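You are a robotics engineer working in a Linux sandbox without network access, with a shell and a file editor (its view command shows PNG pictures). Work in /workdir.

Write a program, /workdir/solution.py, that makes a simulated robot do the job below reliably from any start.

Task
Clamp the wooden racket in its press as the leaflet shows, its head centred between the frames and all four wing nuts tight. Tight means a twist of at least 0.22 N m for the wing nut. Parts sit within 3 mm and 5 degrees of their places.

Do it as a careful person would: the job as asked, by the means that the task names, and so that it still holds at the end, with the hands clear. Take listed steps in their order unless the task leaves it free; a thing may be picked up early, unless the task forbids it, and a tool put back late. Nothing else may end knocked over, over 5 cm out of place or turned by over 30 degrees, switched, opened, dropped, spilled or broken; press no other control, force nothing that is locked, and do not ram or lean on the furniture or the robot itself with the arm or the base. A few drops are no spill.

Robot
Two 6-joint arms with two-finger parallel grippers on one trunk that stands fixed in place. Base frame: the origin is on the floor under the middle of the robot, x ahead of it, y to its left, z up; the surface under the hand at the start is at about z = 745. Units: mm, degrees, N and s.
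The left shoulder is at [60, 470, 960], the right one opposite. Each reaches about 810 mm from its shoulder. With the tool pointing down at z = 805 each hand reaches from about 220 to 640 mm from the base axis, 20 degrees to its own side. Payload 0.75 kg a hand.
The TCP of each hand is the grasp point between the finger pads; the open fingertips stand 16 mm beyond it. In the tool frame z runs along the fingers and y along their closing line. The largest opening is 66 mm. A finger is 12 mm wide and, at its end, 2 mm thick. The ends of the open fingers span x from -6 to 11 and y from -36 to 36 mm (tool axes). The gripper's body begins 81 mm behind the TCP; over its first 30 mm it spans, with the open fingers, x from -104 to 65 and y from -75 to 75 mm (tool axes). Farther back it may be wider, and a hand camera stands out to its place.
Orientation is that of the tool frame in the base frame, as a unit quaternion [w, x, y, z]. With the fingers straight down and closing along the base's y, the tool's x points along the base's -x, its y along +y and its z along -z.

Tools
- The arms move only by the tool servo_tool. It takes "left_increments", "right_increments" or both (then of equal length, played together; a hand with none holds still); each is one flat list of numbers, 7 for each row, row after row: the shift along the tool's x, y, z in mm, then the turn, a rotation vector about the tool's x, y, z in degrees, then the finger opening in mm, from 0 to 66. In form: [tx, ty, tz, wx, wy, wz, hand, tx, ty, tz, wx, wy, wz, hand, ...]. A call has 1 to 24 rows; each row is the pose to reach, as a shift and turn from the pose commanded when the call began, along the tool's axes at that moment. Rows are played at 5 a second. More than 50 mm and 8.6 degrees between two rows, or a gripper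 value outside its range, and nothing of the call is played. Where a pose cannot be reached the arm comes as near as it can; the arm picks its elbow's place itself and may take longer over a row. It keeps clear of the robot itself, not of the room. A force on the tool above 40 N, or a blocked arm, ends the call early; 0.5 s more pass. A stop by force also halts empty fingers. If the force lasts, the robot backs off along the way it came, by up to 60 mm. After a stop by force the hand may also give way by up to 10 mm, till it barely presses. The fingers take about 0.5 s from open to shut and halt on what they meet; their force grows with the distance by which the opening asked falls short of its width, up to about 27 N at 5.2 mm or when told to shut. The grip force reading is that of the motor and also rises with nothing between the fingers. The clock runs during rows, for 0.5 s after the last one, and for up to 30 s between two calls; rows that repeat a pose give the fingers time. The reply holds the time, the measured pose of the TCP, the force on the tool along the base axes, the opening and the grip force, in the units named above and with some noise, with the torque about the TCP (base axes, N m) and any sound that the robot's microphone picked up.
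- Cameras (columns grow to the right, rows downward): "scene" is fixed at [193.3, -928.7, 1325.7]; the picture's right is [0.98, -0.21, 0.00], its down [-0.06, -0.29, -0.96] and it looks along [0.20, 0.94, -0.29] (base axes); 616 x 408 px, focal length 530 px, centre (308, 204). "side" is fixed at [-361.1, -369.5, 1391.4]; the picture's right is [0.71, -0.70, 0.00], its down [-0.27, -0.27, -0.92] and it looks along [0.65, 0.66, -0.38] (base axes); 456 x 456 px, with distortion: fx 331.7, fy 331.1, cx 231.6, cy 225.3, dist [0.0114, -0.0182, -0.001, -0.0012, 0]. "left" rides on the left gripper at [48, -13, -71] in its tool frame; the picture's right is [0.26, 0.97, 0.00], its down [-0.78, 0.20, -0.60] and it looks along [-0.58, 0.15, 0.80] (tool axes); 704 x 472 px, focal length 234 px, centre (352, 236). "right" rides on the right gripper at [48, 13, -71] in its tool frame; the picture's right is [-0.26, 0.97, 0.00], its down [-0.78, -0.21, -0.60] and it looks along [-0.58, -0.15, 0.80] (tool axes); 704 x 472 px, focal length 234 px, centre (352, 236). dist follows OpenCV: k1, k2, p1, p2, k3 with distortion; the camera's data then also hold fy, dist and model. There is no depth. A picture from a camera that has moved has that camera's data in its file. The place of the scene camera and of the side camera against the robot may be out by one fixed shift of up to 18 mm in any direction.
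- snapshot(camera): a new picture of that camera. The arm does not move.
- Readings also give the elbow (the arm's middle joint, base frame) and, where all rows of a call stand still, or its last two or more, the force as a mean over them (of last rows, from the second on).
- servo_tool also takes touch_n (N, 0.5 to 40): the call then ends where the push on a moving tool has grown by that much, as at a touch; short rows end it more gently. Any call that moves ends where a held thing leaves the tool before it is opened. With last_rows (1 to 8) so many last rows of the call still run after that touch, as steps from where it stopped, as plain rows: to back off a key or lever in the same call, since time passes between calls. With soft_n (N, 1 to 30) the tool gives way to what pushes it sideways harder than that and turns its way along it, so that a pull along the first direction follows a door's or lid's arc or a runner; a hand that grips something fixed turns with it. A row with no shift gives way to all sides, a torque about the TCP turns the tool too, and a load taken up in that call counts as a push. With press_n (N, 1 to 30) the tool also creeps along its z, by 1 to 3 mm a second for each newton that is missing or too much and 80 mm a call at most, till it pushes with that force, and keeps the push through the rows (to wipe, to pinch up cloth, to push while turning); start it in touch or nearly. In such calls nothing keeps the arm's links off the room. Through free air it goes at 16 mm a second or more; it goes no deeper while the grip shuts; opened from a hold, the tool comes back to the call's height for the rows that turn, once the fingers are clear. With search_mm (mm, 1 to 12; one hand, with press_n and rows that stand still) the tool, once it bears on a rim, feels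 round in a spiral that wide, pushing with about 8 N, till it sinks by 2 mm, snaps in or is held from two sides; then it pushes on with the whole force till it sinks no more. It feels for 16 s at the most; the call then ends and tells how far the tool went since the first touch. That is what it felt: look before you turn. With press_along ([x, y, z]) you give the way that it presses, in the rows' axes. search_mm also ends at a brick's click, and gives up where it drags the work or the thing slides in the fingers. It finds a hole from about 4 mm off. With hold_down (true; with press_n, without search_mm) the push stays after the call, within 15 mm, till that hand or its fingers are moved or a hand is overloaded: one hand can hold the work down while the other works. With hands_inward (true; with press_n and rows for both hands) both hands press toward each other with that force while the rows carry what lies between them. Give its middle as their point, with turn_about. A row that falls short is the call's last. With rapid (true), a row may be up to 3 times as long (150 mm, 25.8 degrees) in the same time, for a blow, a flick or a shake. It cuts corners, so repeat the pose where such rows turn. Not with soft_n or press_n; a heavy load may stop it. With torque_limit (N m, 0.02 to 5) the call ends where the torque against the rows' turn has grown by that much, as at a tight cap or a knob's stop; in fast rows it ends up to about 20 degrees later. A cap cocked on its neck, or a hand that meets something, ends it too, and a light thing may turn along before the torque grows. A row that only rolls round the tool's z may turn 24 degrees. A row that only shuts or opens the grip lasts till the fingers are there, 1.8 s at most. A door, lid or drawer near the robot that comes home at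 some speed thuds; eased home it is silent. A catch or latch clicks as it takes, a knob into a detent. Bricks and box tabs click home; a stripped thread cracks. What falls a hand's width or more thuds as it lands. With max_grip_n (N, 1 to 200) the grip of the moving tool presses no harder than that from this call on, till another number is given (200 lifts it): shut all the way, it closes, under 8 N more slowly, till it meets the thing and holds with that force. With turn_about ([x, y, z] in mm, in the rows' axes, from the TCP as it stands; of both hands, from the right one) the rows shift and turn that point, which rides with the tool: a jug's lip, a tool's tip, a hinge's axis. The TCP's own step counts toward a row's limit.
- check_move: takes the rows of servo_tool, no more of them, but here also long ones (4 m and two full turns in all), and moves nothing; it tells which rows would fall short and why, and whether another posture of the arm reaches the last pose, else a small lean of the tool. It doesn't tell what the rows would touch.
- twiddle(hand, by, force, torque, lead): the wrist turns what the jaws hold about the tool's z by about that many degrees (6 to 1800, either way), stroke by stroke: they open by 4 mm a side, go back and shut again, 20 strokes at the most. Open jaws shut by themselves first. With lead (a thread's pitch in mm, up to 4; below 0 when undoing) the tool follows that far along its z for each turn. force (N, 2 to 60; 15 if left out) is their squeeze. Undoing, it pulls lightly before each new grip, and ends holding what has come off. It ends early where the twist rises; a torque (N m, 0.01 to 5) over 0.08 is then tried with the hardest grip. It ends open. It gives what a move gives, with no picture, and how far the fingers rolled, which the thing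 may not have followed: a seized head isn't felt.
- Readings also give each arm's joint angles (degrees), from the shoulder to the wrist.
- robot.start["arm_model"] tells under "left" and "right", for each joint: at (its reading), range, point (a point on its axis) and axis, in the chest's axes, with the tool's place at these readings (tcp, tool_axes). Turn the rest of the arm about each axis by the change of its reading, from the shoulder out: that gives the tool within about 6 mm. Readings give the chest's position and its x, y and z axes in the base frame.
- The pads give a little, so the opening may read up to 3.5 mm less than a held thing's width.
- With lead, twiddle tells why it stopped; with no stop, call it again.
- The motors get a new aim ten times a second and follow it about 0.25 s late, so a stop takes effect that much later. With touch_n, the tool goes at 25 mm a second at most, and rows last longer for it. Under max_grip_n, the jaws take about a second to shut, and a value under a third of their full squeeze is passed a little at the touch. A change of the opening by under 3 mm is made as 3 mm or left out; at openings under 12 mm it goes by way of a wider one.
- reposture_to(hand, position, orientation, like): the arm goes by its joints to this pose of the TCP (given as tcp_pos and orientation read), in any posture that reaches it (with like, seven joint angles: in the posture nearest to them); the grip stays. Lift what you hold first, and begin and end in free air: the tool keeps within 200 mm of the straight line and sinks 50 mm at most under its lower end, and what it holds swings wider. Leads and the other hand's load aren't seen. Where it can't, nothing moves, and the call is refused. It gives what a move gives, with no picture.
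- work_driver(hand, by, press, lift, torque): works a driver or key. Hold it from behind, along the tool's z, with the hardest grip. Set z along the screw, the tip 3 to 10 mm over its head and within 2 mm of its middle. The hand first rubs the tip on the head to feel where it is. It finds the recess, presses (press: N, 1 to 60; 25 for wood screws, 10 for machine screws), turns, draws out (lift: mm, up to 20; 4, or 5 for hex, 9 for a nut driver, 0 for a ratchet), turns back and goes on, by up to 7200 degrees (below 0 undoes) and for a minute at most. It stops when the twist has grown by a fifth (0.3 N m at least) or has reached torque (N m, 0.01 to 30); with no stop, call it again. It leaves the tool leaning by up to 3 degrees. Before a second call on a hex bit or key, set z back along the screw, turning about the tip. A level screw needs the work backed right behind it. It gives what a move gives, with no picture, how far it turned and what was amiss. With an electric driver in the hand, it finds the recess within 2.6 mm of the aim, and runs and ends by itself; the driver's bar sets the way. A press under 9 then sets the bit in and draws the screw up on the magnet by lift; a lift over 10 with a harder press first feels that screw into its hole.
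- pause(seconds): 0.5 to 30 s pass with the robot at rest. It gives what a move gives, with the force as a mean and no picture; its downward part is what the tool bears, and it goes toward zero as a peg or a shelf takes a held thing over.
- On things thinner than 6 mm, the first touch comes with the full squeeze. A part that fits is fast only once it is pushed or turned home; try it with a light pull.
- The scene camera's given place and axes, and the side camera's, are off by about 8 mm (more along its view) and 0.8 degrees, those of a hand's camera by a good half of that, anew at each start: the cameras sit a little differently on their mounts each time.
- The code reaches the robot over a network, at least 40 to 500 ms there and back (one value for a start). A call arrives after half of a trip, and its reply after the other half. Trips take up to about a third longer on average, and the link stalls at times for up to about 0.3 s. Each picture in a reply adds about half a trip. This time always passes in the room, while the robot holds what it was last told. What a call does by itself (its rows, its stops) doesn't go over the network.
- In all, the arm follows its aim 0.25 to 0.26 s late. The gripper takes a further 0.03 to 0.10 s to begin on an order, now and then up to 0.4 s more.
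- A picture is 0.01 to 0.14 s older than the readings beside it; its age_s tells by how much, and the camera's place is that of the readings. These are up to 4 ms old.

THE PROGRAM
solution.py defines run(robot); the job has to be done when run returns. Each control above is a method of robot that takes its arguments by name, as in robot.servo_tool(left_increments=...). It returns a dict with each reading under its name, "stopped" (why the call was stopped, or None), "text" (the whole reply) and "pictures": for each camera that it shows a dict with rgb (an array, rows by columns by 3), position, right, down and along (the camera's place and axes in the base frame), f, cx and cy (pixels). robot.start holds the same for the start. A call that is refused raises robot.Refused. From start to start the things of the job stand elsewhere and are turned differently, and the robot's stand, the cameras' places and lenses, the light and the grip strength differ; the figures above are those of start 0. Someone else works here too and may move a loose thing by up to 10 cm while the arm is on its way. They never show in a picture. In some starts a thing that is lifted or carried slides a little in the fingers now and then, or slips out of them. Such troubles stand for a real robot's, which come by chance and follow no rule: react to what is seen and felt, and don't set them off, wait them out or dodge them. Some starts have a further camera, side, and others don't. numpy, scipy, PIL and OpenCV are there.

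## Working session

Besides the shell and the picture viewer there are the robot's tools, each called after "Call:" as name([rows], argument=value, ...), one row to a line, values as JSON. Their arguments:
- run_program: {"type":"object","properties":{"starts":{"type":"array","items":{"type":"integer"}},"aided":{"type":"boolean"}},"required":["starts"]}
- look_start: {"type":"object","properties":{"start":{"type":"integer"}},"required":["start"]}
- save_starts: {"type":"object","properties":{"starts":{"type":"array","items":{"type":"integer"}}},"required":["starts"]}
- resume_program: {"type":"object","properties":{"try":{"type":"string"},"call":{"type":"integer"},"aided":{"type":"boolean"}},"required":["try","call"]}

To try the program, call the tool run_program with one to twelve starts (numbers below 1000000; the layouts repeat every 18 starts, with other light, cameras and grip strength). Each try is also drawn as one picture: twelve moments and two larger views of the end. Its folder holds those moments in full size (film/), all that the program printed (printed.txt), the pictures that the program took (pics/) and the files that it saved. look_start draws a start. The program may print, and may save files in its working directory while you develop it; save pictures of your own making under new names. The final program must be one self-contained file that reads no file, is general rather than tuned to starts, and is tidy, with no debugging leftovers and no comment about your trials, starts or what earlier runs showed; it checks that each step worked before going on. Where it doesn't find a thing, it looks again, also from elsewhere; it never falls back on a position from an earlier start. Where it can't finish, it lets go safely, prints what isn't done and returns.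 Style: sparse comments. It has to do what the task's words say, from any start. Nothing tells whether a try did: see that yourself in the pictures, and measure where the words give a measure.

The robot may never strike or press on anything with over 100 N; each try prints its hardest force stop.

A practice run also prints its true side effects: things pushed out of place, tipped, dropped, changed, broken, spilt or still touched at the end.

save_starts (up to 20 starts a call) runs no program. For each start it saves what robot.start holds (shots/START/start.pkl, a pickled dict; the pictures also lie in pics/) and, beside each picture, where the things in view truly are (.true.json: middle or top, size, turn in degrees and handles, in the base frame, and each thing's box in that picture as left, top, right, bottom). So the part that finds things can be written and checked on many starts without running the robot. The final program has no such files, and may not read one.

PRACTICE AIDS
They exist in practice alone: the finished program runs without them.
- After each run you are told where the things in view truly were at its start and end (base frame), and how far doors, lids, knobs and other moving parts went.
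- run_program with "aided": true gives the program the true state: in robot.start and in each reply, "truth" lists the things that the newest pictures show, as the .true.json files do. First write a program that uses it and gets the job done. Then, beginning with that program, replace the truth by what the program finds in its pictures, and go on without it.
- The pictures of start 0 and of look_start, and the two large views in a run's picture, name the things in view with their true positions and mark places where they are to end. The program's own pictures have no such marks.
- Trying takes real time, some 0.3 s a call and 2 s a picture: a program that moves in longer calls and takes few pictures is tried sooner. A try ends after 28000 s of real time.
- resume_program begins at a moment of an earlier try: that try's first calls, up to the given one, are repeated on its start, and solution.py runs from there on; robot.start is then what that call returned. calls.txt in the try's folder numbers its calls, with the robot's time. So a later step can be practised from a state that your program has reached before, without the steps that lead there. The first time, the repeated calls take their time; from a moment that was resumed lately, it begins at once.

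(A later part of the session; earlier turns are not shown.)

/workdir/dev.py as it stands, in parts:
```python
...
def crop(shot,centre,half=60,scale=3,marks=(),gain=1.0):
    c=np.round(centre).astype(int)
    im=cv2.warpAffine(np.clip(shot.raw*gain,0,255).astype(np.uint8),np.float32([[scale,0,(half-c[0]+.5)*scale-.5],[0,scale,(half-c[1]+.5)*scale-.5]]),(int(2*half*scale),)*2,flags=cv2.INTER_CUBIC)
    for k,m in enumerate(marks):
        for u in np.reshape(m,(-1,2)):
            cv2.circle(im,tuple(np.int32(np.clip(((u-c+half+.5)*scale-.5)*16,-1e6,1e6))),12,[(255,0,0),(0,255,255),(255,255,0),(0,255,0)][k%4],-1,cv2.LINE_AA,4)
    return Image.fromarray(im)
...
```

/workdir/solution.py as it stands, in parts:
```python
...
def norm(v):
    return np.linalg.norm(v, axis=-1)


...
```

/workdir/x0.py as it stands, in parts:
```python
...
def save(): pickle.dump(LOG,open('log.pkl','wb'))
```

Call:
run_program(starts=[300,301,302,303,304,305,306,307,308,309,310,311])

```text
start 300: the program ran to its end; ended at 2663 s after 1394 calls; force stops 0; side effects: none; picture: runs/050_start300/film.png
truly, at the start (base frame, mm): studded press frame middle [531.0, 270.0, 768.0], turned -90.0 degrees; wooden racket middle [381.0, 386.0, 756.0], turned -90.0 degrees; top press frame middle [651.0, 590.0, 759.0], turned -96.0 degrees; black spacer middle [316.0, -11.0, 759.0], turned 90.0 degrees; steel washer middle [376.0, -11.0, 763.0], turned 90.0 degrees; black spacer middle [480.0, -38.0, 754.0], turned -162.0 degrees; steel washer middle [376.0, -67.0, 763.0], turned 90.0 degrees; black spacer middle [534.0, -161.0, 750.0], turned 143.0 degrees; steel washer middle [376.0, -123.0, 763.0], turned 90.0 degrees; black spacer middle [316.0, -179.0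, 759.0], turned 90.0 degrees; steel washer middle [376.0, -179.0, 763.0], turned 90.0 degrees; wing nut middle [434.0, -11.0, 764.0], turned -180.0 degrees; wing nut middle [434.0, -67.0, 764.0], turned -180.0 degrees; wing nut middle [421.0, -101.0, 761.0], turned -10.0 degrees; wing nut middle [434.0, -179.0, 764.0], turned -180.0 degrees; fittings board middle [376.0, -95.0, 753.0], turned -90.0 degrees
truly, at the end (base frame, mm): studded press frame middle [535.0, 266.0, 768.0], turned -92.0 degrees; wooden racket middle [526.0, 62.0, 760.0], turned -92.0 degrees; top press frame middle [534.0, 267.0, 780.0], turned -92.0 degrees; black spacer middle [637.0, 380.0, 760.0], turned 140.0 degrees; steel washer middle [637.0, 381.0, 777.0], turned 178.0 degrees; black spacer middle [608.0, 145.0, 760.0], turned -45.0 degrees; steel washer middle [441.0, 388.0, 777.0], turned 163.0 degrees; black spacer middle [454.0, 150.0, 760.0], turned -174.0 degrees; steel washer middle [607.0, 145.0, 777.0], turned 136.0 degrees; black spacer middle [442.0, 387.0, 760.0], turned 153.0 degrees; steel washer middle [453.0, 152.0, 777.0], turned 128.0 degrees; wing nut middle [638.0, 380.0, 788.0], turned -61.0 degrees; wing nut middle [442.0, 388.0, 788.0], turned -4.0 degrees; wing nut middle [454.0, 151.0, 789.0], turned 68.0 degrees; wing nut middle [608.0, 145.0, 789.0], turned 32.0 degrees; red scrap tray middle [541.0, -425.0, 759.0], turned -90.0 degrees
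The racket is clamped in its press.

start 301: the program ran to its end; ended at 2374 s after 1306 calls; force stops 0; side effects: none; picture: runs/050_start301/film.png
truly, at the start (base frame, mm): studded press frame middle [458.0, 218.0, 768.0], turned -89.0 degrees; wooden racket middle [307.0, 333.0, 756.0], turned -89.0 degrees; top press frame middle [598.0, 540.0, 759.0], turned -74.0 degrees; black spacer middle [427.0, -67.0, 755.0], turned 15.0 degrees; steel washer middle [326.0, -61.0, 763.0], turned 90.0 degrees; black spacer middle [480.0, -94.0, 750.0], turned 161.0 degrees; steel washer middle [326.0, -117.0, 763.0], turned 90.0 degrees; black spacer middle [281.0, -130.0, 759.0], turned -175.0 degrees; steel washer middle [326.0, -173.0, 763.0], turned 90.0 degrees; black spacer middle [475.0, -148.0, 750.0], turned 176.0 degrees; steel washer middle [326.0, -229.0, 763.0], turned 90.0 degrees; wing nut middle [384.0, -61.0, 764.0], turned -180.0 degrees; wing nut middle [375.0, -135.0, 761.0], turned -126.0 degrees; wing nut middle [384.0, -173.0, 764.0], turned 180.0 degrees; wing nut middle [376.0, -238.0, 761.0], turned -89.0 degrees; fittings board middle [326.0, -145.0, 753.0], turned -90.0 degrees
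truly, at the end (base frame, mm): studded press frame middle [459.0, 218.0, 768.0], turned -91.0 degrees; wooden racket middle [451.0, 14.0, 760.0], turned -92.0 degrees; top press frame middle [458.0, 220.0, 780.0], turned -92.0 degrees; black spacer middle [533.0, 97.0, 760.0], turned 58.0 degrees; steel washer middle [559.0, 334.0, 777.0], turned 175.0 degrees; black spacer middle [379.0, 102.0, 760.0], turned 137.0 degrees; steel washer middle [364.0, 339.0, 777.0], turned 122.0 degrees; black spacer middle [560.0, 333.0, 760.0], turned -117.0 degrees; steel washer middle [532.0, 99.0, 777.0], turned -152.0 degrees; black spacer middle [364.0, 338.0, 760.0], turned 168.0 degrees; steel washer middle [378.0, 102.0, 777.0], turned 119.0 degrees; wing nut middle [560.0, 333.0, 788.0], turned -75.0 degrees; wing nut middle [533.0, 98.0, 789.0], turned -172.0 degrees; wing nut middle [364.0, 339.0, 788.0], turned -6.0 degrees; wing nut middle [379.0, 102.0, 789.0], turned -125.0 degrees; red scrap tray middle [491.0, -475.0, 759.0], turned -90.0 degrees
The racket is clamped in its press.

start 302: the program ran to its end; ended at 2801 s after 1328 calls; force stops 0; side effects: none; picture: runs/050_start302/film.png
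truly, at the start (base frame, mm): studded press frame middle [462.0, 210.0, 768.0], turned -90.0 degrees; wooden racket middle [312.0, 326.0, 756.0], turned -90.0 degrees; top press frame middle [571.0, 535.0, 759.0], turned -90.0 degrees; black spacer middle [435.0, -82.0, 750.0], turned -33.0 degrees; steel washer middle [326.0, -61.0, 763.0], turned 90.0 degrees; black spacer middle [485.0, -103.0, 750.0], turned 58.0 degrees; steel washer middle [326.0, -117.0, 763.0], turned 90.0 degrees; black spacer middle [285.0, -152.0, 759.0], turned -131.0 degrees; steel washer middle [326.0, -173.0, 763.0], turned 90.0 degrees; black spacer middle [484.0, -63.0, 750.0], turned -42.0 degrees; steel washer middle [326.0, -229.0, 763.0], turned 90.0 degrees; wing nut middle [384.0, -61.0, 764.0], turned -180.0 degrees; wing nut middle [384.0, -117.0, 764.0], turned -180.0 degrees; wing nut middle [384.0, -173.0, 764.0], turned -180.0 degrees; wing nut middle [384.0, -229.0, 764.0], turned -180.0 degrees; fittings board middle [326.0, -145.0, 753.0], turned -90.0 degrees
truly, at the end (base frame, mm): studded press frame middle [454.0, 210.0, 768.0], turned -92.0 degrees; wooden racket middle [446.0, 6.0, 760.0], turned -92.0 degrees; top press frame middle [453.0, 212.0, 780.0], turned -92.0 degrees; black spacer middle [360.0, 332.0, 760.0], turned 77.0 degrees; steel washer middle [555.0, 325.0, 777.0], turned 164.0 degrees; black spacer middle [373.0, 95.0, 760.0], turned 97.0 degrees; steel washer middle [359.0, 332.0, 777.0], turned 113.0 degrees; black spacer middle [556.0, 325.0, 760.0], turned -68.0 degrees; steel washer middle [526.0, 90.0, 777.0], turned 121.0 degrees; black spacer middle [527.0, 90.0, 760.0], turned -9.0 degrees; steel washer middle [372.0, 95.0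, 777.0], turned 113.0 degrees; wing nut middle [556.0, 325.0, 788.0], turned -73.0 degrees; wing nut middle [360.0, 331.0, 788.0], turned -19.0 degrees; wing nut middle [527.0, 90.0, 789.0], turned 6.0 degrees; wing nut middle [373.0, 95.0, 789.0], turned 52.0 degrees; red scrap tray middle [491.0, -475.0, 759.0], turned -90.0 degrees
The racket is clamped in its press.

start 303: the program ran to its end; ended at 2246 s after 1306 calls; force stops 0; side effects: none; picture: runs/050_start303/film.png
truly, at the start (base frame, mm): studded press frame middle [519.0, 257.0, 768.0], turned -90.0 degrees; wooden racket middle [369.0, 372.0, 756.0], turned -90.0 degrees; top press frame middle [694.0, 570.0, 759.0], turned -89.0 degrees; black spacer middle [489.0, -7.0, 750.0], turned -171.0 degrees; steel washer middle [376.0, -11.0, 763.0], turned 90.0 degrees; black spacer middle [483.0, -151.0, 750.0], turned 178.0 degrees; steel washer middle [376.0, -67.0, 763.0], turned 90.0 degrees; black spacer middle [332.0, -95.0, 759.0], turned -172.0 degrees; steel washer middle [376.0, -123.0, 763.0], turned 90.0 degrees; black spacer middle [316.0, -149.0, 759.0], turned 15.0 degrees; steel washer middle [376.0, -179.0, 763.0], turned 90.0 degrees; wing nut middle [434.0, -11.0, 764.0], turned -180.0 degrees; wing nut middle [434.0, -67.0, 764.0], turned -180.0 degrees; wing nut middle [434.0, -123.0, 764.0], turned -180.0 degrees; wing nut middle [434.0, -179.0, 764.0], turned -180.0 degrees; fittings board middle [376.0, -95.0, 753.0], turned -90.0 degrees
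truly, at the end (base frame, mm): studded press frame middle [515.0, 259.0, 768.0], turned -91.0 degrees; wooden racket middle [509.0, 54.0, 760.0], turned -92.0 degrees; top press frame middle [513.0, 260.0, 780.0], turned -91.0 degrees; black spacer middle [419.0, 378.0, 760.0], turned 141.0 degrees; steel washer middle [614.0, 375.0, 777.0], turned 175.0 degrees; black spacer middle [436.0, 141.0, 760.0], turned -105.0 degrees; steel washer middle [419.0, 379.0, 777.0], turned 139.0 degrees; black spacer middle [615.0, 374.0, 760.0], turned -122.0 degrees; steel washer middle [589.0, 140.0, 777.0], turned -150.0 degrees; black spacer middle [589.0, 140.0, 760.0], turned 57.0 degrees; steel washer middle [435.0, 143.0, 777.0], turned 123.0 degrees; wing nut middle [615.0, 375.0, 788.0], turned -63.0 degrees; wing nut middle [419.0, 378.0, 788.0], turned 8.0 degrees; wing nut middle [590.0, 139.0, 789.0], turned 14.0 degrees; wing nut middle [436.0, 142.0, 789.0], turned 65.0 degrees; red scrap tray middle [541.0, -425.0, 759.0], turned -90.0 degrees
The racket is clamped in its press.

start 304: the program ran to its end; ended at 2681 s after 1420 calls; force stops 0; side effects: none; picture: runs/050_start304/film.png
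truly, at the start (base frame, mm): studded press frame middle [531.0, 220.0, 768.0], turned -90.0 degrees; wooden racket middle [381.0, 336.0, 756.0], turned -90.0 degrees; top press frame middle [663.0, 570.0, 759.0], turned -97.0 degrees; black spacer middle [515.0, -144.0, 750.0], turned 127.0 degrees; steel washer middle [377.0, -73.0, 763.0], turned 87.0 degrees; black spacer middle [472.0, -185.0, 755.0], turned 78.0 degrees; steel washer middle [374.0, -129.0, 763.0], turned 87.0 degrees; black spacer middle [318.0, -80.0, 759.0], turned -132.0 degrees; steel washer middle [371.0, -185.0, 763.0], turned 87.0 degrees; black spacer middle [519.0, -65.0, 750.0], turned -114.0 degrees; steel washer middle [368.0, -241.0, 763.0], turned 87.0 degrees; wing nut middle [435.0, -77.0, 764.0], turned 177.0 degrees; wing nut middle [432.0, -132.0, 764.0], turned 177.0 degrees; wing nut middle [429.0, -188.0, 764.0], turned 177.0 degrees; wing nut middle [426.0, -244.0, 764.0], turned 177.0 degrees; fittings board middle [372.0, -157.0, 753.0], turned -93.0 degrees
truly, at the end (base frame, mm): studded press frame middle [530.0, 221.0, 768.0], turned -93.0 degrees; wooden racket middle [518.0, 17.0, 760.0], turned -93.0 degrees; top press frame middle [529.0, 223.0, 780.0], turned -93.0 degrees; steel washer middle [634.0, 334.0, 777.0], turned 148.0 degrees; steel washer middle [438.0, 345.0, 777.0], turned 135.0 degrees; steel washer middle [599.0, 99.0, 777.0], turned 128.0 degrees; steel washer middle [445.0, 109.0, 777.0], turned 122.0 degrees; wing nut middle [634.0, 334.0, 788.0], turned -83.0 degrees; wing nut middle [439.0, 345.0, 788.0], turned 5.0 degrees; wing nut middle [600.0, 99.0, 789.0], turned 22.0 degrees; wing nut middle [446.0, 108.0, 789.0], turned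 67.0 degrees; red scrap tray middle [541.0, -475.0, 759.0], turned -90.0 degrees; fittings board middle [372.0, -157.0, 753.0], turned -93.0 degrees
The racket is clamped in its press.

start 305: the program ran to its end; ended at 2352 s after 1319 calls; force stops 0; side effects: none; picture: runs/050_start305/film.png
truly, at the start (base frame, mm): studded press frame middle [520.0, 214.0, 768.0], turned -89.0 degrees; wooden racket middle [369.0, 328.0, 756.0], turned -89.0 degrees; top press frame middle [683.0, 524.0, 759.0], turned -76.0 degrees; black spacer middle [512.0, -161.0, 750.0], turned -23.0 degrees; steel washer middle [376.0, -61.0, 763.0], turned 90.0 degrees; black spacer middle [318.0, -140.0, 759.0], turned 62.0 degrees; steel washer middle [376.0, -117.0, 763.0], turned 90.0 degrees; black spacer middle [323.0, -213.0, 759.0], turned 75.0 degrees; steel washer middle [376.0, -173.0, 763.0], turned 90.0 degrees; black spacer middle [512.0, -119.0, 750.0], turned 90.0 degrees; steel washer middle [376.0, -229.0, 763.0], turned 90.0 degrees; wing nut middle [424.0, -80.0, 761.0], turned 0.0 degrees; wing nut middle [425.0, -134.0, 761.0], turned 108.0 degrees; wing nut middle [434.0, -173.0, 764.0], turned 180.0 degrees; wing nut middle [434.0, -229.0, 764.0], turned 180.0 degrees; fittings board middle [376.0, -145.0, 753.0], turned -90.0 degrees
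truly, at the end (base frame, mm): studded press frame middle [533.0, 208.0, 768.0], turned -94.0 degrees; wooden racket middle [518.0, 4.0, 760.0], turned -94.0 degrees; top press frame middle [531.0, 210.0, 780.0], turned -94.0 degrees; steel washer middle [638.0, 319.0, 777.0], turned 176.0 degrees; black spacer middle [639.0, 318.0, 760.0], turned 104.0 degrees; steel washer middle [444.0, 333.0, 777.0], turned 120.0 degrees; black spacer middle [444.0, 333.0, 760.0], turned 129.0 degrees; steel washer middle [601.0, 86.0, 777.0], turned 134.0 degrees; steel washer middle [447.0, 96.0, 777.0], turned 125.0 degrees; wing nut middle [443.0, 333.0, 788.0], turned -179.0 degrees; wing nut middle [448.0, 96.0, 789.0], turned -112.0 degrees; wing nut middle [639.0, 319.0, 788.0], turned -65.0 degrees; wing nut middle [601.0, 85.0, 789.0], turned 22.0 degrees; red scrap tray middle [541.0, -475.0, 759.0], turned -90.0 degrees; fittings board middle [374.0, -145.0, 753.0], turned -90.0 degrees
The racket is clamped in its press.

start 306: the program ran to its end; ended at 2366 s after 1330 calls; force stops 0; side effects: none; picture: runs/050_start306/film.png
truly, at the start (base frame, mm): studded press frame middle [531.0, 320.0, 768.0], turned -90.0 degrees; wooden racket middle [381.0, 436.0, 756.0], turned -90.0 degrees; top press frame middle [630.0, 680.0, 759.0], turned -89.0 degrees; black spacer middle [511.0, 23.0, 750.0], turned -54.0 degrees; steel washer middle [376.0, 42.0, 763.0], turned 87.0 degrees; black spacer middle [328.0, 27.0, 759.0], turned 45.0 degrees; steel washer middle [372.0, -14.0, 763.0], turned 87.0 degrees; black spacer middle [505.0, -34.0, 750.0], turned -88.0 degrees; steel washer middle [369.0, -69.0, 763.0], turned 87.0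 degrees; black spacer middle [532.0, -111.0, 750.0], turned -14.0 degrees; steel washer middle [366.0, -125.0, 763.0], turned 87.0 degrees; wing nut middle [433.0, 39.0, 764.0], turned 177.0 degrees; wing nut middle [430.0, -17.0, 764.0], turned 177.0 degrees; wing nut middle [427.0, -73.0, 764.0], turned 177.0 degrees; wing nut middle [443.0, -137.0, 761.0], turned -76.0 degrees; fittings board middle [371.0, -41.0, 753.0], turned -93.0 degrees
truly, at the end (base frame, mm): studded press frame middle [540.0, 327.0, 768.0], turned -95.0 degrees; wooden racket middle [526.0, 122.0, 761.0], turned -94.0 degrees; top press frame middle [540.0, 329.0, 780.0], turned -95.0 degrees; black spacer middle [452.0, 452.0, 760.0], turned -63.0 degrees; steel washer middle [647.0, 437.0, 777.0], turned 171.0 degrees; black spacer middle [648.0, 436.0, 760.0], turned 97.0 degrees; steel washer middle [453.0, 453.0, 777.0], turned 175.0 degrees; black spacer middle [608.0, 203.0, 760.0], turned -45.0 degrees; steel washer middle [608.0, 204.0, 777.0], turned 148.0 degrees; black spacer middle [453.0, 216.0, 760.0], turned 39.0 degrees; steel washer middle [454.0, 217.0, 777.0], turned 119.0 degrees; wing nut middle [648.0, 437.0, 788.0], turned 102.0 degrees; wing nut middle [452.0, 453.0, 788.0], turned -13.0 degrees; wing nut middle [608.0, 204.0, 789.0], turned 71.0 degrees; wing nut middle [454.0, 216.0, 789.0], turned 64.0 degrees; white butt cap middle [521.0, -489.0, 760.0], turned -90.0 degrees
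The racket is clamped in its press.

start 307: the program ran to its end; ended at 2337 s after 1313 calls; force stops 0; side effects: none; picture: runs/050_start307/film.png
truly, at the start (base frame, mm): studded press frame middle [535.0, 168.0, 768.0], turned -89.0 degrees; wooden racket middle [382.0, 280.0, 756.0], turned -89.0 degrees; top press frame middle [700.0, 502.0, 759.0], turned -101.0 degrees; black spacer middle [319.0, -149.0, 759.0], turned -166.0 degrees; steel washer middle [376.0, -111.0, 763.0], turned 90.0 degrees; black spacer middle [500.0, -238.0, 750.0], turned 159.0 degrees; steel washer middle [376.0, -167.0, 763.0], turned 90.0 degrees; black spacer middle [316.0, -223.0, 759.0], turned 90.0 degrees; steel washer middle [376.0, -223.0, 763.0], turned 90.0 degrees; black spacer middle [333.0, -286.0, 759.0], turned 111.0 degrees; steel washer middle [376.0, -279.0, 763.0], turned 90.0 degrees; wing nut middle [434.0, -111.0, 764.0], turned -180.0 degrees; wing nut middle [434.0, -167.0, 764.0], turned 180.0 degrees; wing nut middle [442.0, -215.0, 761.0], turned 171.0 degrees; wing nut middle [434.0, -279.0, 764.0], turned 180.0 degrees; fittings board middle [376.0, -195.0, 753.0], turned -90.0 degrees
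truly, at the end (base frame, mm): studded press frame middle [535.0, 172.0, 768.0], turned -91.0 degrees; wooden racket middle [533.0, -33.0, 760.0], turned -91.0 degrees; top press frame middle [534.0, 173.0, 780.0], turned -91.0 degrees; black spacer middle [635.0, 288.0, 760.0], turned -133.0 degrees; steel washer middle [634.0, 288.0, 777.0], turned 160.0 degrees; black spacer middle [457.0, 55.0, 760.0], turned -159.0 degrees; steel washer middle [439.0, 291.0, 777.0], turned 89.0 degrees; black spacer middle [438.0, 291.0, 760.0], turned 135.0 degrees; steel washer middle [610.0, 53.0, 777.0], turned 106.0 degrees; black spacer middle [610.0, 53.0, 760.0], turned -169.0 degrees; steel washer middle [456.0, 55.0, 777.0], turned 72.0 degrees; wing nut middle [634.0, 288.0, 788.0], turned -66.0 degrees; wing nut middle [438.0, 291.0, 788.0], turned -4.0 degrees; wing nut middle [456.0, 55.0, 789.0], turned 52.0 degrees; wing nut middle [610.0, 53.0, 789.0], turned 17.0 degrees; fittings board middle [376.0, -195.0, 753.0], turned -90.0 degrees
The racket is clamped in its press.

start 308: the program ran to its end; ended at 2582 s after 1361 calls; force stops 0; side effects: none; picture: runs/050_start308/film.png
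truly, at the start (base frame, mm): studded press frame middle [510.0, 258.0, 768.0], turned -91.0 degrees; wooden racket middle [362.0, 376.0, 756.0], turned -91.0 degrees; top press frame middle [698.0, 599.0, 759.0], turned -80.0 degrees; black spacer middle [319.0, -179.0, 759.0], turned -130.0 degrees; steel washer middle [357.0, -9.0, 763.0], turned 91.0 degrees; black spacer middle [485.0, -100.0, 750.0], turned -60.0 degrees; steel washer middle [358.0, -65.0, 763.0], turned 91.0 degrees; black spacer middle [487.0, -20.0, 750.0], turned 152.0 degrees; steel washer middle [360.0, -121.0, 763.0], turned 91.0 degrees; black spacer middle [522.0, -143.0, 750.0], turned -120.0 degrees; steel washer middle [361.0, -177.0, 763.0], turned 91.0 degrees; wing nut middle [418.0, -22.0, 761.0], turned 145.0 degrees; wing nut middle [416.0, -64.0, 764.0], turned -179.0 degrees; wing nut middle [418.0, -120.0, 764.0], turned -179.0 degrees; wing nut middle [419.0, -176.0, 764.0], turned -179.0 degrees; fittings board middle [359.0, -93.0, 753.0], turned -89.0 degrees
truly, at the end (base frame, mm): studded press frame middle [507.0, 257.0, 768.0], turned -93.0 degrees; wooden racket middle [496.0, 52.0, 760.0], turned -93.0 degrees; top press frame middle [506.0, 258.0, 780.0], turned -93.0 degrees; black spacer middle [416.0, 379.0, 760.0], turned -54.0 degrees; steel washer middle [611.0, 370.0, 777.0], turned 177.0 degrees; black spacer middle [579.0, 134.0, 760.0], turned -17.0 degrees; steel washer middle [415.0, 380.0, 777.0], turned 173.0 degrees; black spacer middle [611.0, 369.0, 760.0], turned -178.0 degrees; steel washer middle [578.0, 135.0, 777.0], turned 131.0 degrees; black spacer middle [425.0, 142.0, 760.0], turned -71.0 degrees; steel washer middle [424.0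, 143.0, 777.0], turned 125.0 degrees; wing nut middle [579.0, 135.0, 789.0], turned 3.0 degrees; wing nut middle [611.0, 370.0, 788.0], turned -60.0 degrees; wing nut middle [415.0, 379.0, 788.0], turned -6.0 degrees; wing nut middle [425.0, 143.0, 789.0], turned 60.0 degrees; red scrap tray middle [541.0, -425.0, 759.0], turned -90.0 degrees
The racket is clamped in its press.

start 309: the program ran to its end; ended at 2736 s after 1549 calls; force stops 0; side effects: none; picture: runs/050_start309/film.png
truly, at the start (base frame, mm): studded press frame middle [470.0, 164.0, 768.0], turned -91.0 degrees; wooden racket middle [322.0, 283.0, 756.0], turned -91.0 degrees; top press frame middle [601.0, 472.0, 759.0], turned -99.0 degrees; black spacer middle [285.0, -167.0, 759.0], turned -18.0 degrees; steel washer middle [331.0, -127.0, 763.0], turned 93.0 degrees; black spacer middle [426.0, -128.0, 759.0], turned 64.0 degrees; steel washer middle [334.0, -183.0, 763.0], turned 93.0 degrees; black spacer middle [281.0, -268.0, 759.0], turned 124.0 degrees; steel washer middle [337.0, -239.0, 763.0], turned 93.0 degrees; black spacer middle [477.0, -181.0, 750.0], turned 49.0 degrees; steel washer middle [340.0, -295.0, 763.0], turned 93.0 degrees; wing nut middle [389.0, -124.0, 764.0], turned -177.0 degrees; wing nut middle [392.0, -180.0, 764.0], turned -177.0 degrees; wing nut middle [395.0, -236.0, 764.0], turned -177.0 degrees; wing nut middle [398.0, -292.0, 764.0], turned -177.0 degrees; fittings board middle [336.0, -211.0, 753.0], turned -87.0 degrees
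truly, at the end (base frame, mm): studded press frame middle [470.0, 163.0, 768.0], turned -93.0 degrees; wooden racket middle [461.0, -41.0, 760.0], turned -92.0 degrees; top press frame middle [469.0, 164.0, 780.0], turned -93.0 degrees; black spacer middle [573.0, 276.0, 760.0], turned 16.0 degrees; steel washer middle [573.0, 277.0, 777.0], turned 170.0 degrees; black spacer middle [378.0, 285.0, 760.0], turned 141.0 degrees; steel washer middle [377.0, 286.0, 777.0], turned 100.0 degrees; black spacer middle [388.0, 49.0, 760.0], turned 142.0 degrees; steel washer middle [541.0, 42.0, 777.0], turned 122.0 degrees; black spacer middle [542.0, 41.0, 760.0], turned 92.0 degrees; steel washer middle [386.0, 50.0, 777.0], turned 85.0 degrees; wing nut middle [573.0, 276.0, 788.0], turned -77.0 degrees; wing nut middle [377.0, 286.0, 788.0], turned -6.0 degrees; wing nut middle [541.0, 42.0, 789.0], turned -1.0 degrees; wing nut middle [387.0, 49.0, 789.0], turned 55.0 degrees; fittings board middle [335.0, -211.0, 753.0], turned -87.0 degrees
The racket is clamped in its press.

start 310: the program ran to its end; ended at 2882 s after 1324 calls; force stops 0; side effects: none; picture: runs/050_start310/film.png
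truly, at the start (base frame, mm): studded press frame middle [481.0, 209.0, 768.0], turned -91.0 degrees; wooden racket middle [333.0, 327.0, 756.0], turned -91.0 degrees; top press frame middle [633.0, 547.0, 759.0], turned -114.0 degrees; black spacer middle [284.0, -79.0, 759.0], turned 46.0 degrees; steel washer middle [326.0, -61.0, 763.0], turned 90.0 degrees; black spacer middle [427.0, -219.0, 755.0], turned -98.0 degrees; steel washer middle [326.0, -117.0, 763.0], turned 90.0 degrees; black spacer middle [427.0, -115.0, 754.0], turned -79.0 degrees; steel washer middle [326.0, -173.0, 763.0], turned 90.0 degrees; black spacer middle [278.0, -117.0, 759.0], turned 7.0 degrees; steel washer middle [326.0, -229.0, 763.0], turned 90.0 degrees; wing nut middle [369.0, -58.0, 761.0], turned -101.0 degrees; wing nut middle [384.0, -117.0, 764.0], turned -180.0 degrees; wing nut middle [384.0, -173.0, 764.0], turned -180.0 degrees; wing nut middle [384.0, -229.0, 764.0], turned -180.0 degrees; fittings board middle [326.0, -145.0, 753.0], turned -90.0 degrees
truly, at the end (base frame, mm): studded press frame middle [483.0, 213.0, 768.0], turned -92.0 degrees; wooden racket middle [476.0, 8.0, 760.0], turned -92.0 degrees; top press frame middle [482.0, 214.0, 780.0], turned -92.0 degrees; black spacer middle [584.0, 327.0, 760.0], turned 104.0 degrees; steel washer middle [584.0, 328.0, 777.0], turned 165.0 degrees; black spacer middle [402.0, 97.0, 760.0], turned 33.0 degrees; steel washer middle [388.0, 334.0, 777.0], turned 122.0 degrees; black spacer middle [556.0, 92.0, 760.0], turned 74.0 degrees; steel washer middle [555.0, 92.0, 777.0], turned 125.0 degrees; black spacer middle [388.0, 333.0, 760.0], turned 28.0 degrees; steel washer middle [401.0, 98.0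, 777.0], turned 118.0 degrees; wing nut middle [388.0, 334.0, 788.0], turned 172.0 degrees; wing nut middle [584.0, 328.0, 788.0], turned -86.0 degrees; wing nut middle [556.0, 92.0, 789.0], turned 9.0 degrees; wing nut middle [402.0, 97.0, 789.0], turned 53.0 degrees; red scrap tray middle [491.0, -475.0, 759.0], turned -90.0 degrees
The racket is clamped in its press.

start 311: the program ran to its end; ended at 2109 s after 1154 calls; force stops 0; side effects: none; picture: runs/050_start311/film.png
truly, at the start (base frame, mm): studded press frame middle [471.0, 312.0, 768.0], turned -91.0 degrees; wooden racket middle [324.0, 432.0, 756.0], turned -91.0 degrees; top press frame middle [571.0, 635.0, 759.0], turned -90.0 degrees; black spacer middle [290.0, 29.0, 759.0], turned 3.0 degrees; steel washer middle [326.0, 39.0, 763.0], turned 90.0 degrees; black spacer middle [462.0, 15.0, 750.0], turned -136.0 degrees; steel washer middle [326.0, -17.0, 763.0], turned 90.0 degrees; black spacer middle [279.0, -15.0, 759.0], turned -156.0 degrees; steel washer middle [326.0, -73.0, 763.0], turned 90.0 degrees; black spacer middle [467.0, -45.0, 750.0], turned 99.0 degrees; steel washer middle [326.0, -129.0, 763.0], turned 90.0 degrees; wing nut middle [406.0, 33.0, 761.0], turned -134.0 degrees; wing nut middle [402.0, -27.0, 761.0], turned 113.0 degrees; wing nut middle [384.0, -73.0, 764.0], turned 180.0 degrees; wing nut middle [384.0, -129.0, 764.0], turned 180.0 degrees; fittings board middle [326.0, -45.0, 753.0], turned -90.0 degrees
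truly, at the end (base frame, mm): studded press frame middle [470.0, 320.0, 768.0], turned -95.0 degrees; wooden racket middle [453.0, 116.0, 760.0], turned -95.0 degrees; top press frame middle [469.0, 322.0, 780.0], turned -95.0 degrees; black spacer middle [578.0, 430.0, 760.0], turned 65.0 degrees; steel washer middle [576.0, 431.0, 777.0], turned 155.0 degrees; black spacer middle [537.0, 196.0, 760.0], turned -126.0 degrees; steel washer middle [381.0, 446.0, 777.0], turned 169.0 degrees; black spacer middle [382.0, 445.0, 760.0], turned -113.0 degrees; steel washer middle [537.0, 197.0, 777.0], turned 142.0 degrees; black spacer middle [384.0, 209.0, 760.0], turned 86.0 degrees; steel washer middle [383.0, 210.0, 777.0], turned 91.0 degrees; wing nut middle [382.0, 446.0, 788.0], turned -5.0 degrees; wing nut middle [384.0, 209.0, 789.0], turned 70.0 degrees; wing nut middle [577.0, 430.0, 788.0], turned -74.0 degrees; wing nut middle [538.0, 197.0, 789.0], turned 10.0 degrees; red scrap tray middle [491.0, -375.0, 759.0], turned -90.0 degrees
The racket is clamped in its press.
```

```bash
cd /workdir && cp solution.py solution_050.py && cp -r src src_050 && cat > an56.py <<'E'
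import numpy as np
D={300:((535,266),(526,62),-92,[(638,380),(442,388),(608,145),(454,151)]),
301:((459,218),(451,14),-92,[(560,333),(364,339),(533,98),(379,102)]),
302:((454,210),(446,6),-92,[(556,325),(360,331),(527,90),(373,95)]),
303:((515,259),(509,54),-92,[(615,375),(419,378),(590,139),(436,142)]),
304:((530,221),(518,17),-93,[(634,334),(439,345),(600,99),(446,108)]),
305:((533,208),(518,4),-94,[(639,319),(443,333),(601,85),(448,96)]),
306:((540,327),(526,122),-94,[(648,437),(452,453),(608,204),(454,216)]),
307:((535,172),(533,-33),-91,[(634,288),(438,291),(610,53),(456,55)]),
308:((507,257),(496,52),-93,[(611,370),(415,379),(579,135),(425,143)]),
309:((470,163),(461,-41),-92,[(573,276),(377,286),(541,42),(387,49)]),
310:((483,213),(476,8),-92,[(584,328),(388,334),(556,92),(402,97)]),
311:((470,320),(453,116),-95,[(577,430),(382,446),(538,197),(384,209)])}
for s,(f,r,yaw,n) in D.items():
    n=np.array(n,float); ax=(n[0]+n[1]-n[2]-n[3]); fy=np.degrees(np.arctan2(-ax[1],-ax[0]))
    a=np.radians(yaw); head=np.array(r)-204.7*np.array([np.cos(a),np.sin(a)])
    print(s,'frame yaw %.1f racket %d head off'%(fy,yaw),(head-f).round(1),'%.1f'%np.linalg.norm(head-f))
E
python3 an56.py; python3 - <<'E'
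from PIL import Image
import glob
ims=[]
for s in (300,303,306,309,304,311):
    fs=sorted([f for f in glob.glob(f'/workdir/runs/050_start{s}/pics/*left.png')],key=lambda f:int(f.split('/')[-1].split('_')[0]))
    ims.append(Image.open(fs[-2]).convert('RGB').crop((100,0,604,340)))
W=Image.new('RGB',(504*3,680))
for i,im in enumerate(ims): W.paste(im,(504*(i%3),340*(i//3)))
W.save('/workdir/v/a.png')
E
```

```text
300 frame yaw -92.2 racket -92 head off [-1.9  0.6] 1.9
301 frame yaw -91.5 racket -92 head off [-0.9  0.6] 1.0
302 frame yaw -91.9 racket -92 head off [-0.9  0.6] 1.0
303 frame yaw -91.0 racket -92 head off [ 1.1 -0.4] 1.2
304 frame yaw -93.3 racket -93 head off [-1.3  0.4] 1.4
305 frame yaw -94.0 racket -94 head off [-0.7  0.2] 0.7
306 frame yaw -94.6 racket -94 head off [ 0.3 -0.8] 0.8
307 frame yaw -90.7 racket -91 head off [ 1.6 -0.3] 1.6
308 frame yaw -92.7 racket -93 head off [-0.3 -0.6] 0.6
309 frame yaw -92.7 racket -92 head off [-1.9  0.6] 1.9
310 frame yaw -91.7 racket -92 head off [ 0.1 -0.4] 0.4
311 frame yaw -94.5 racket -95 head off [ 0.8 -0.1] 0.8
```

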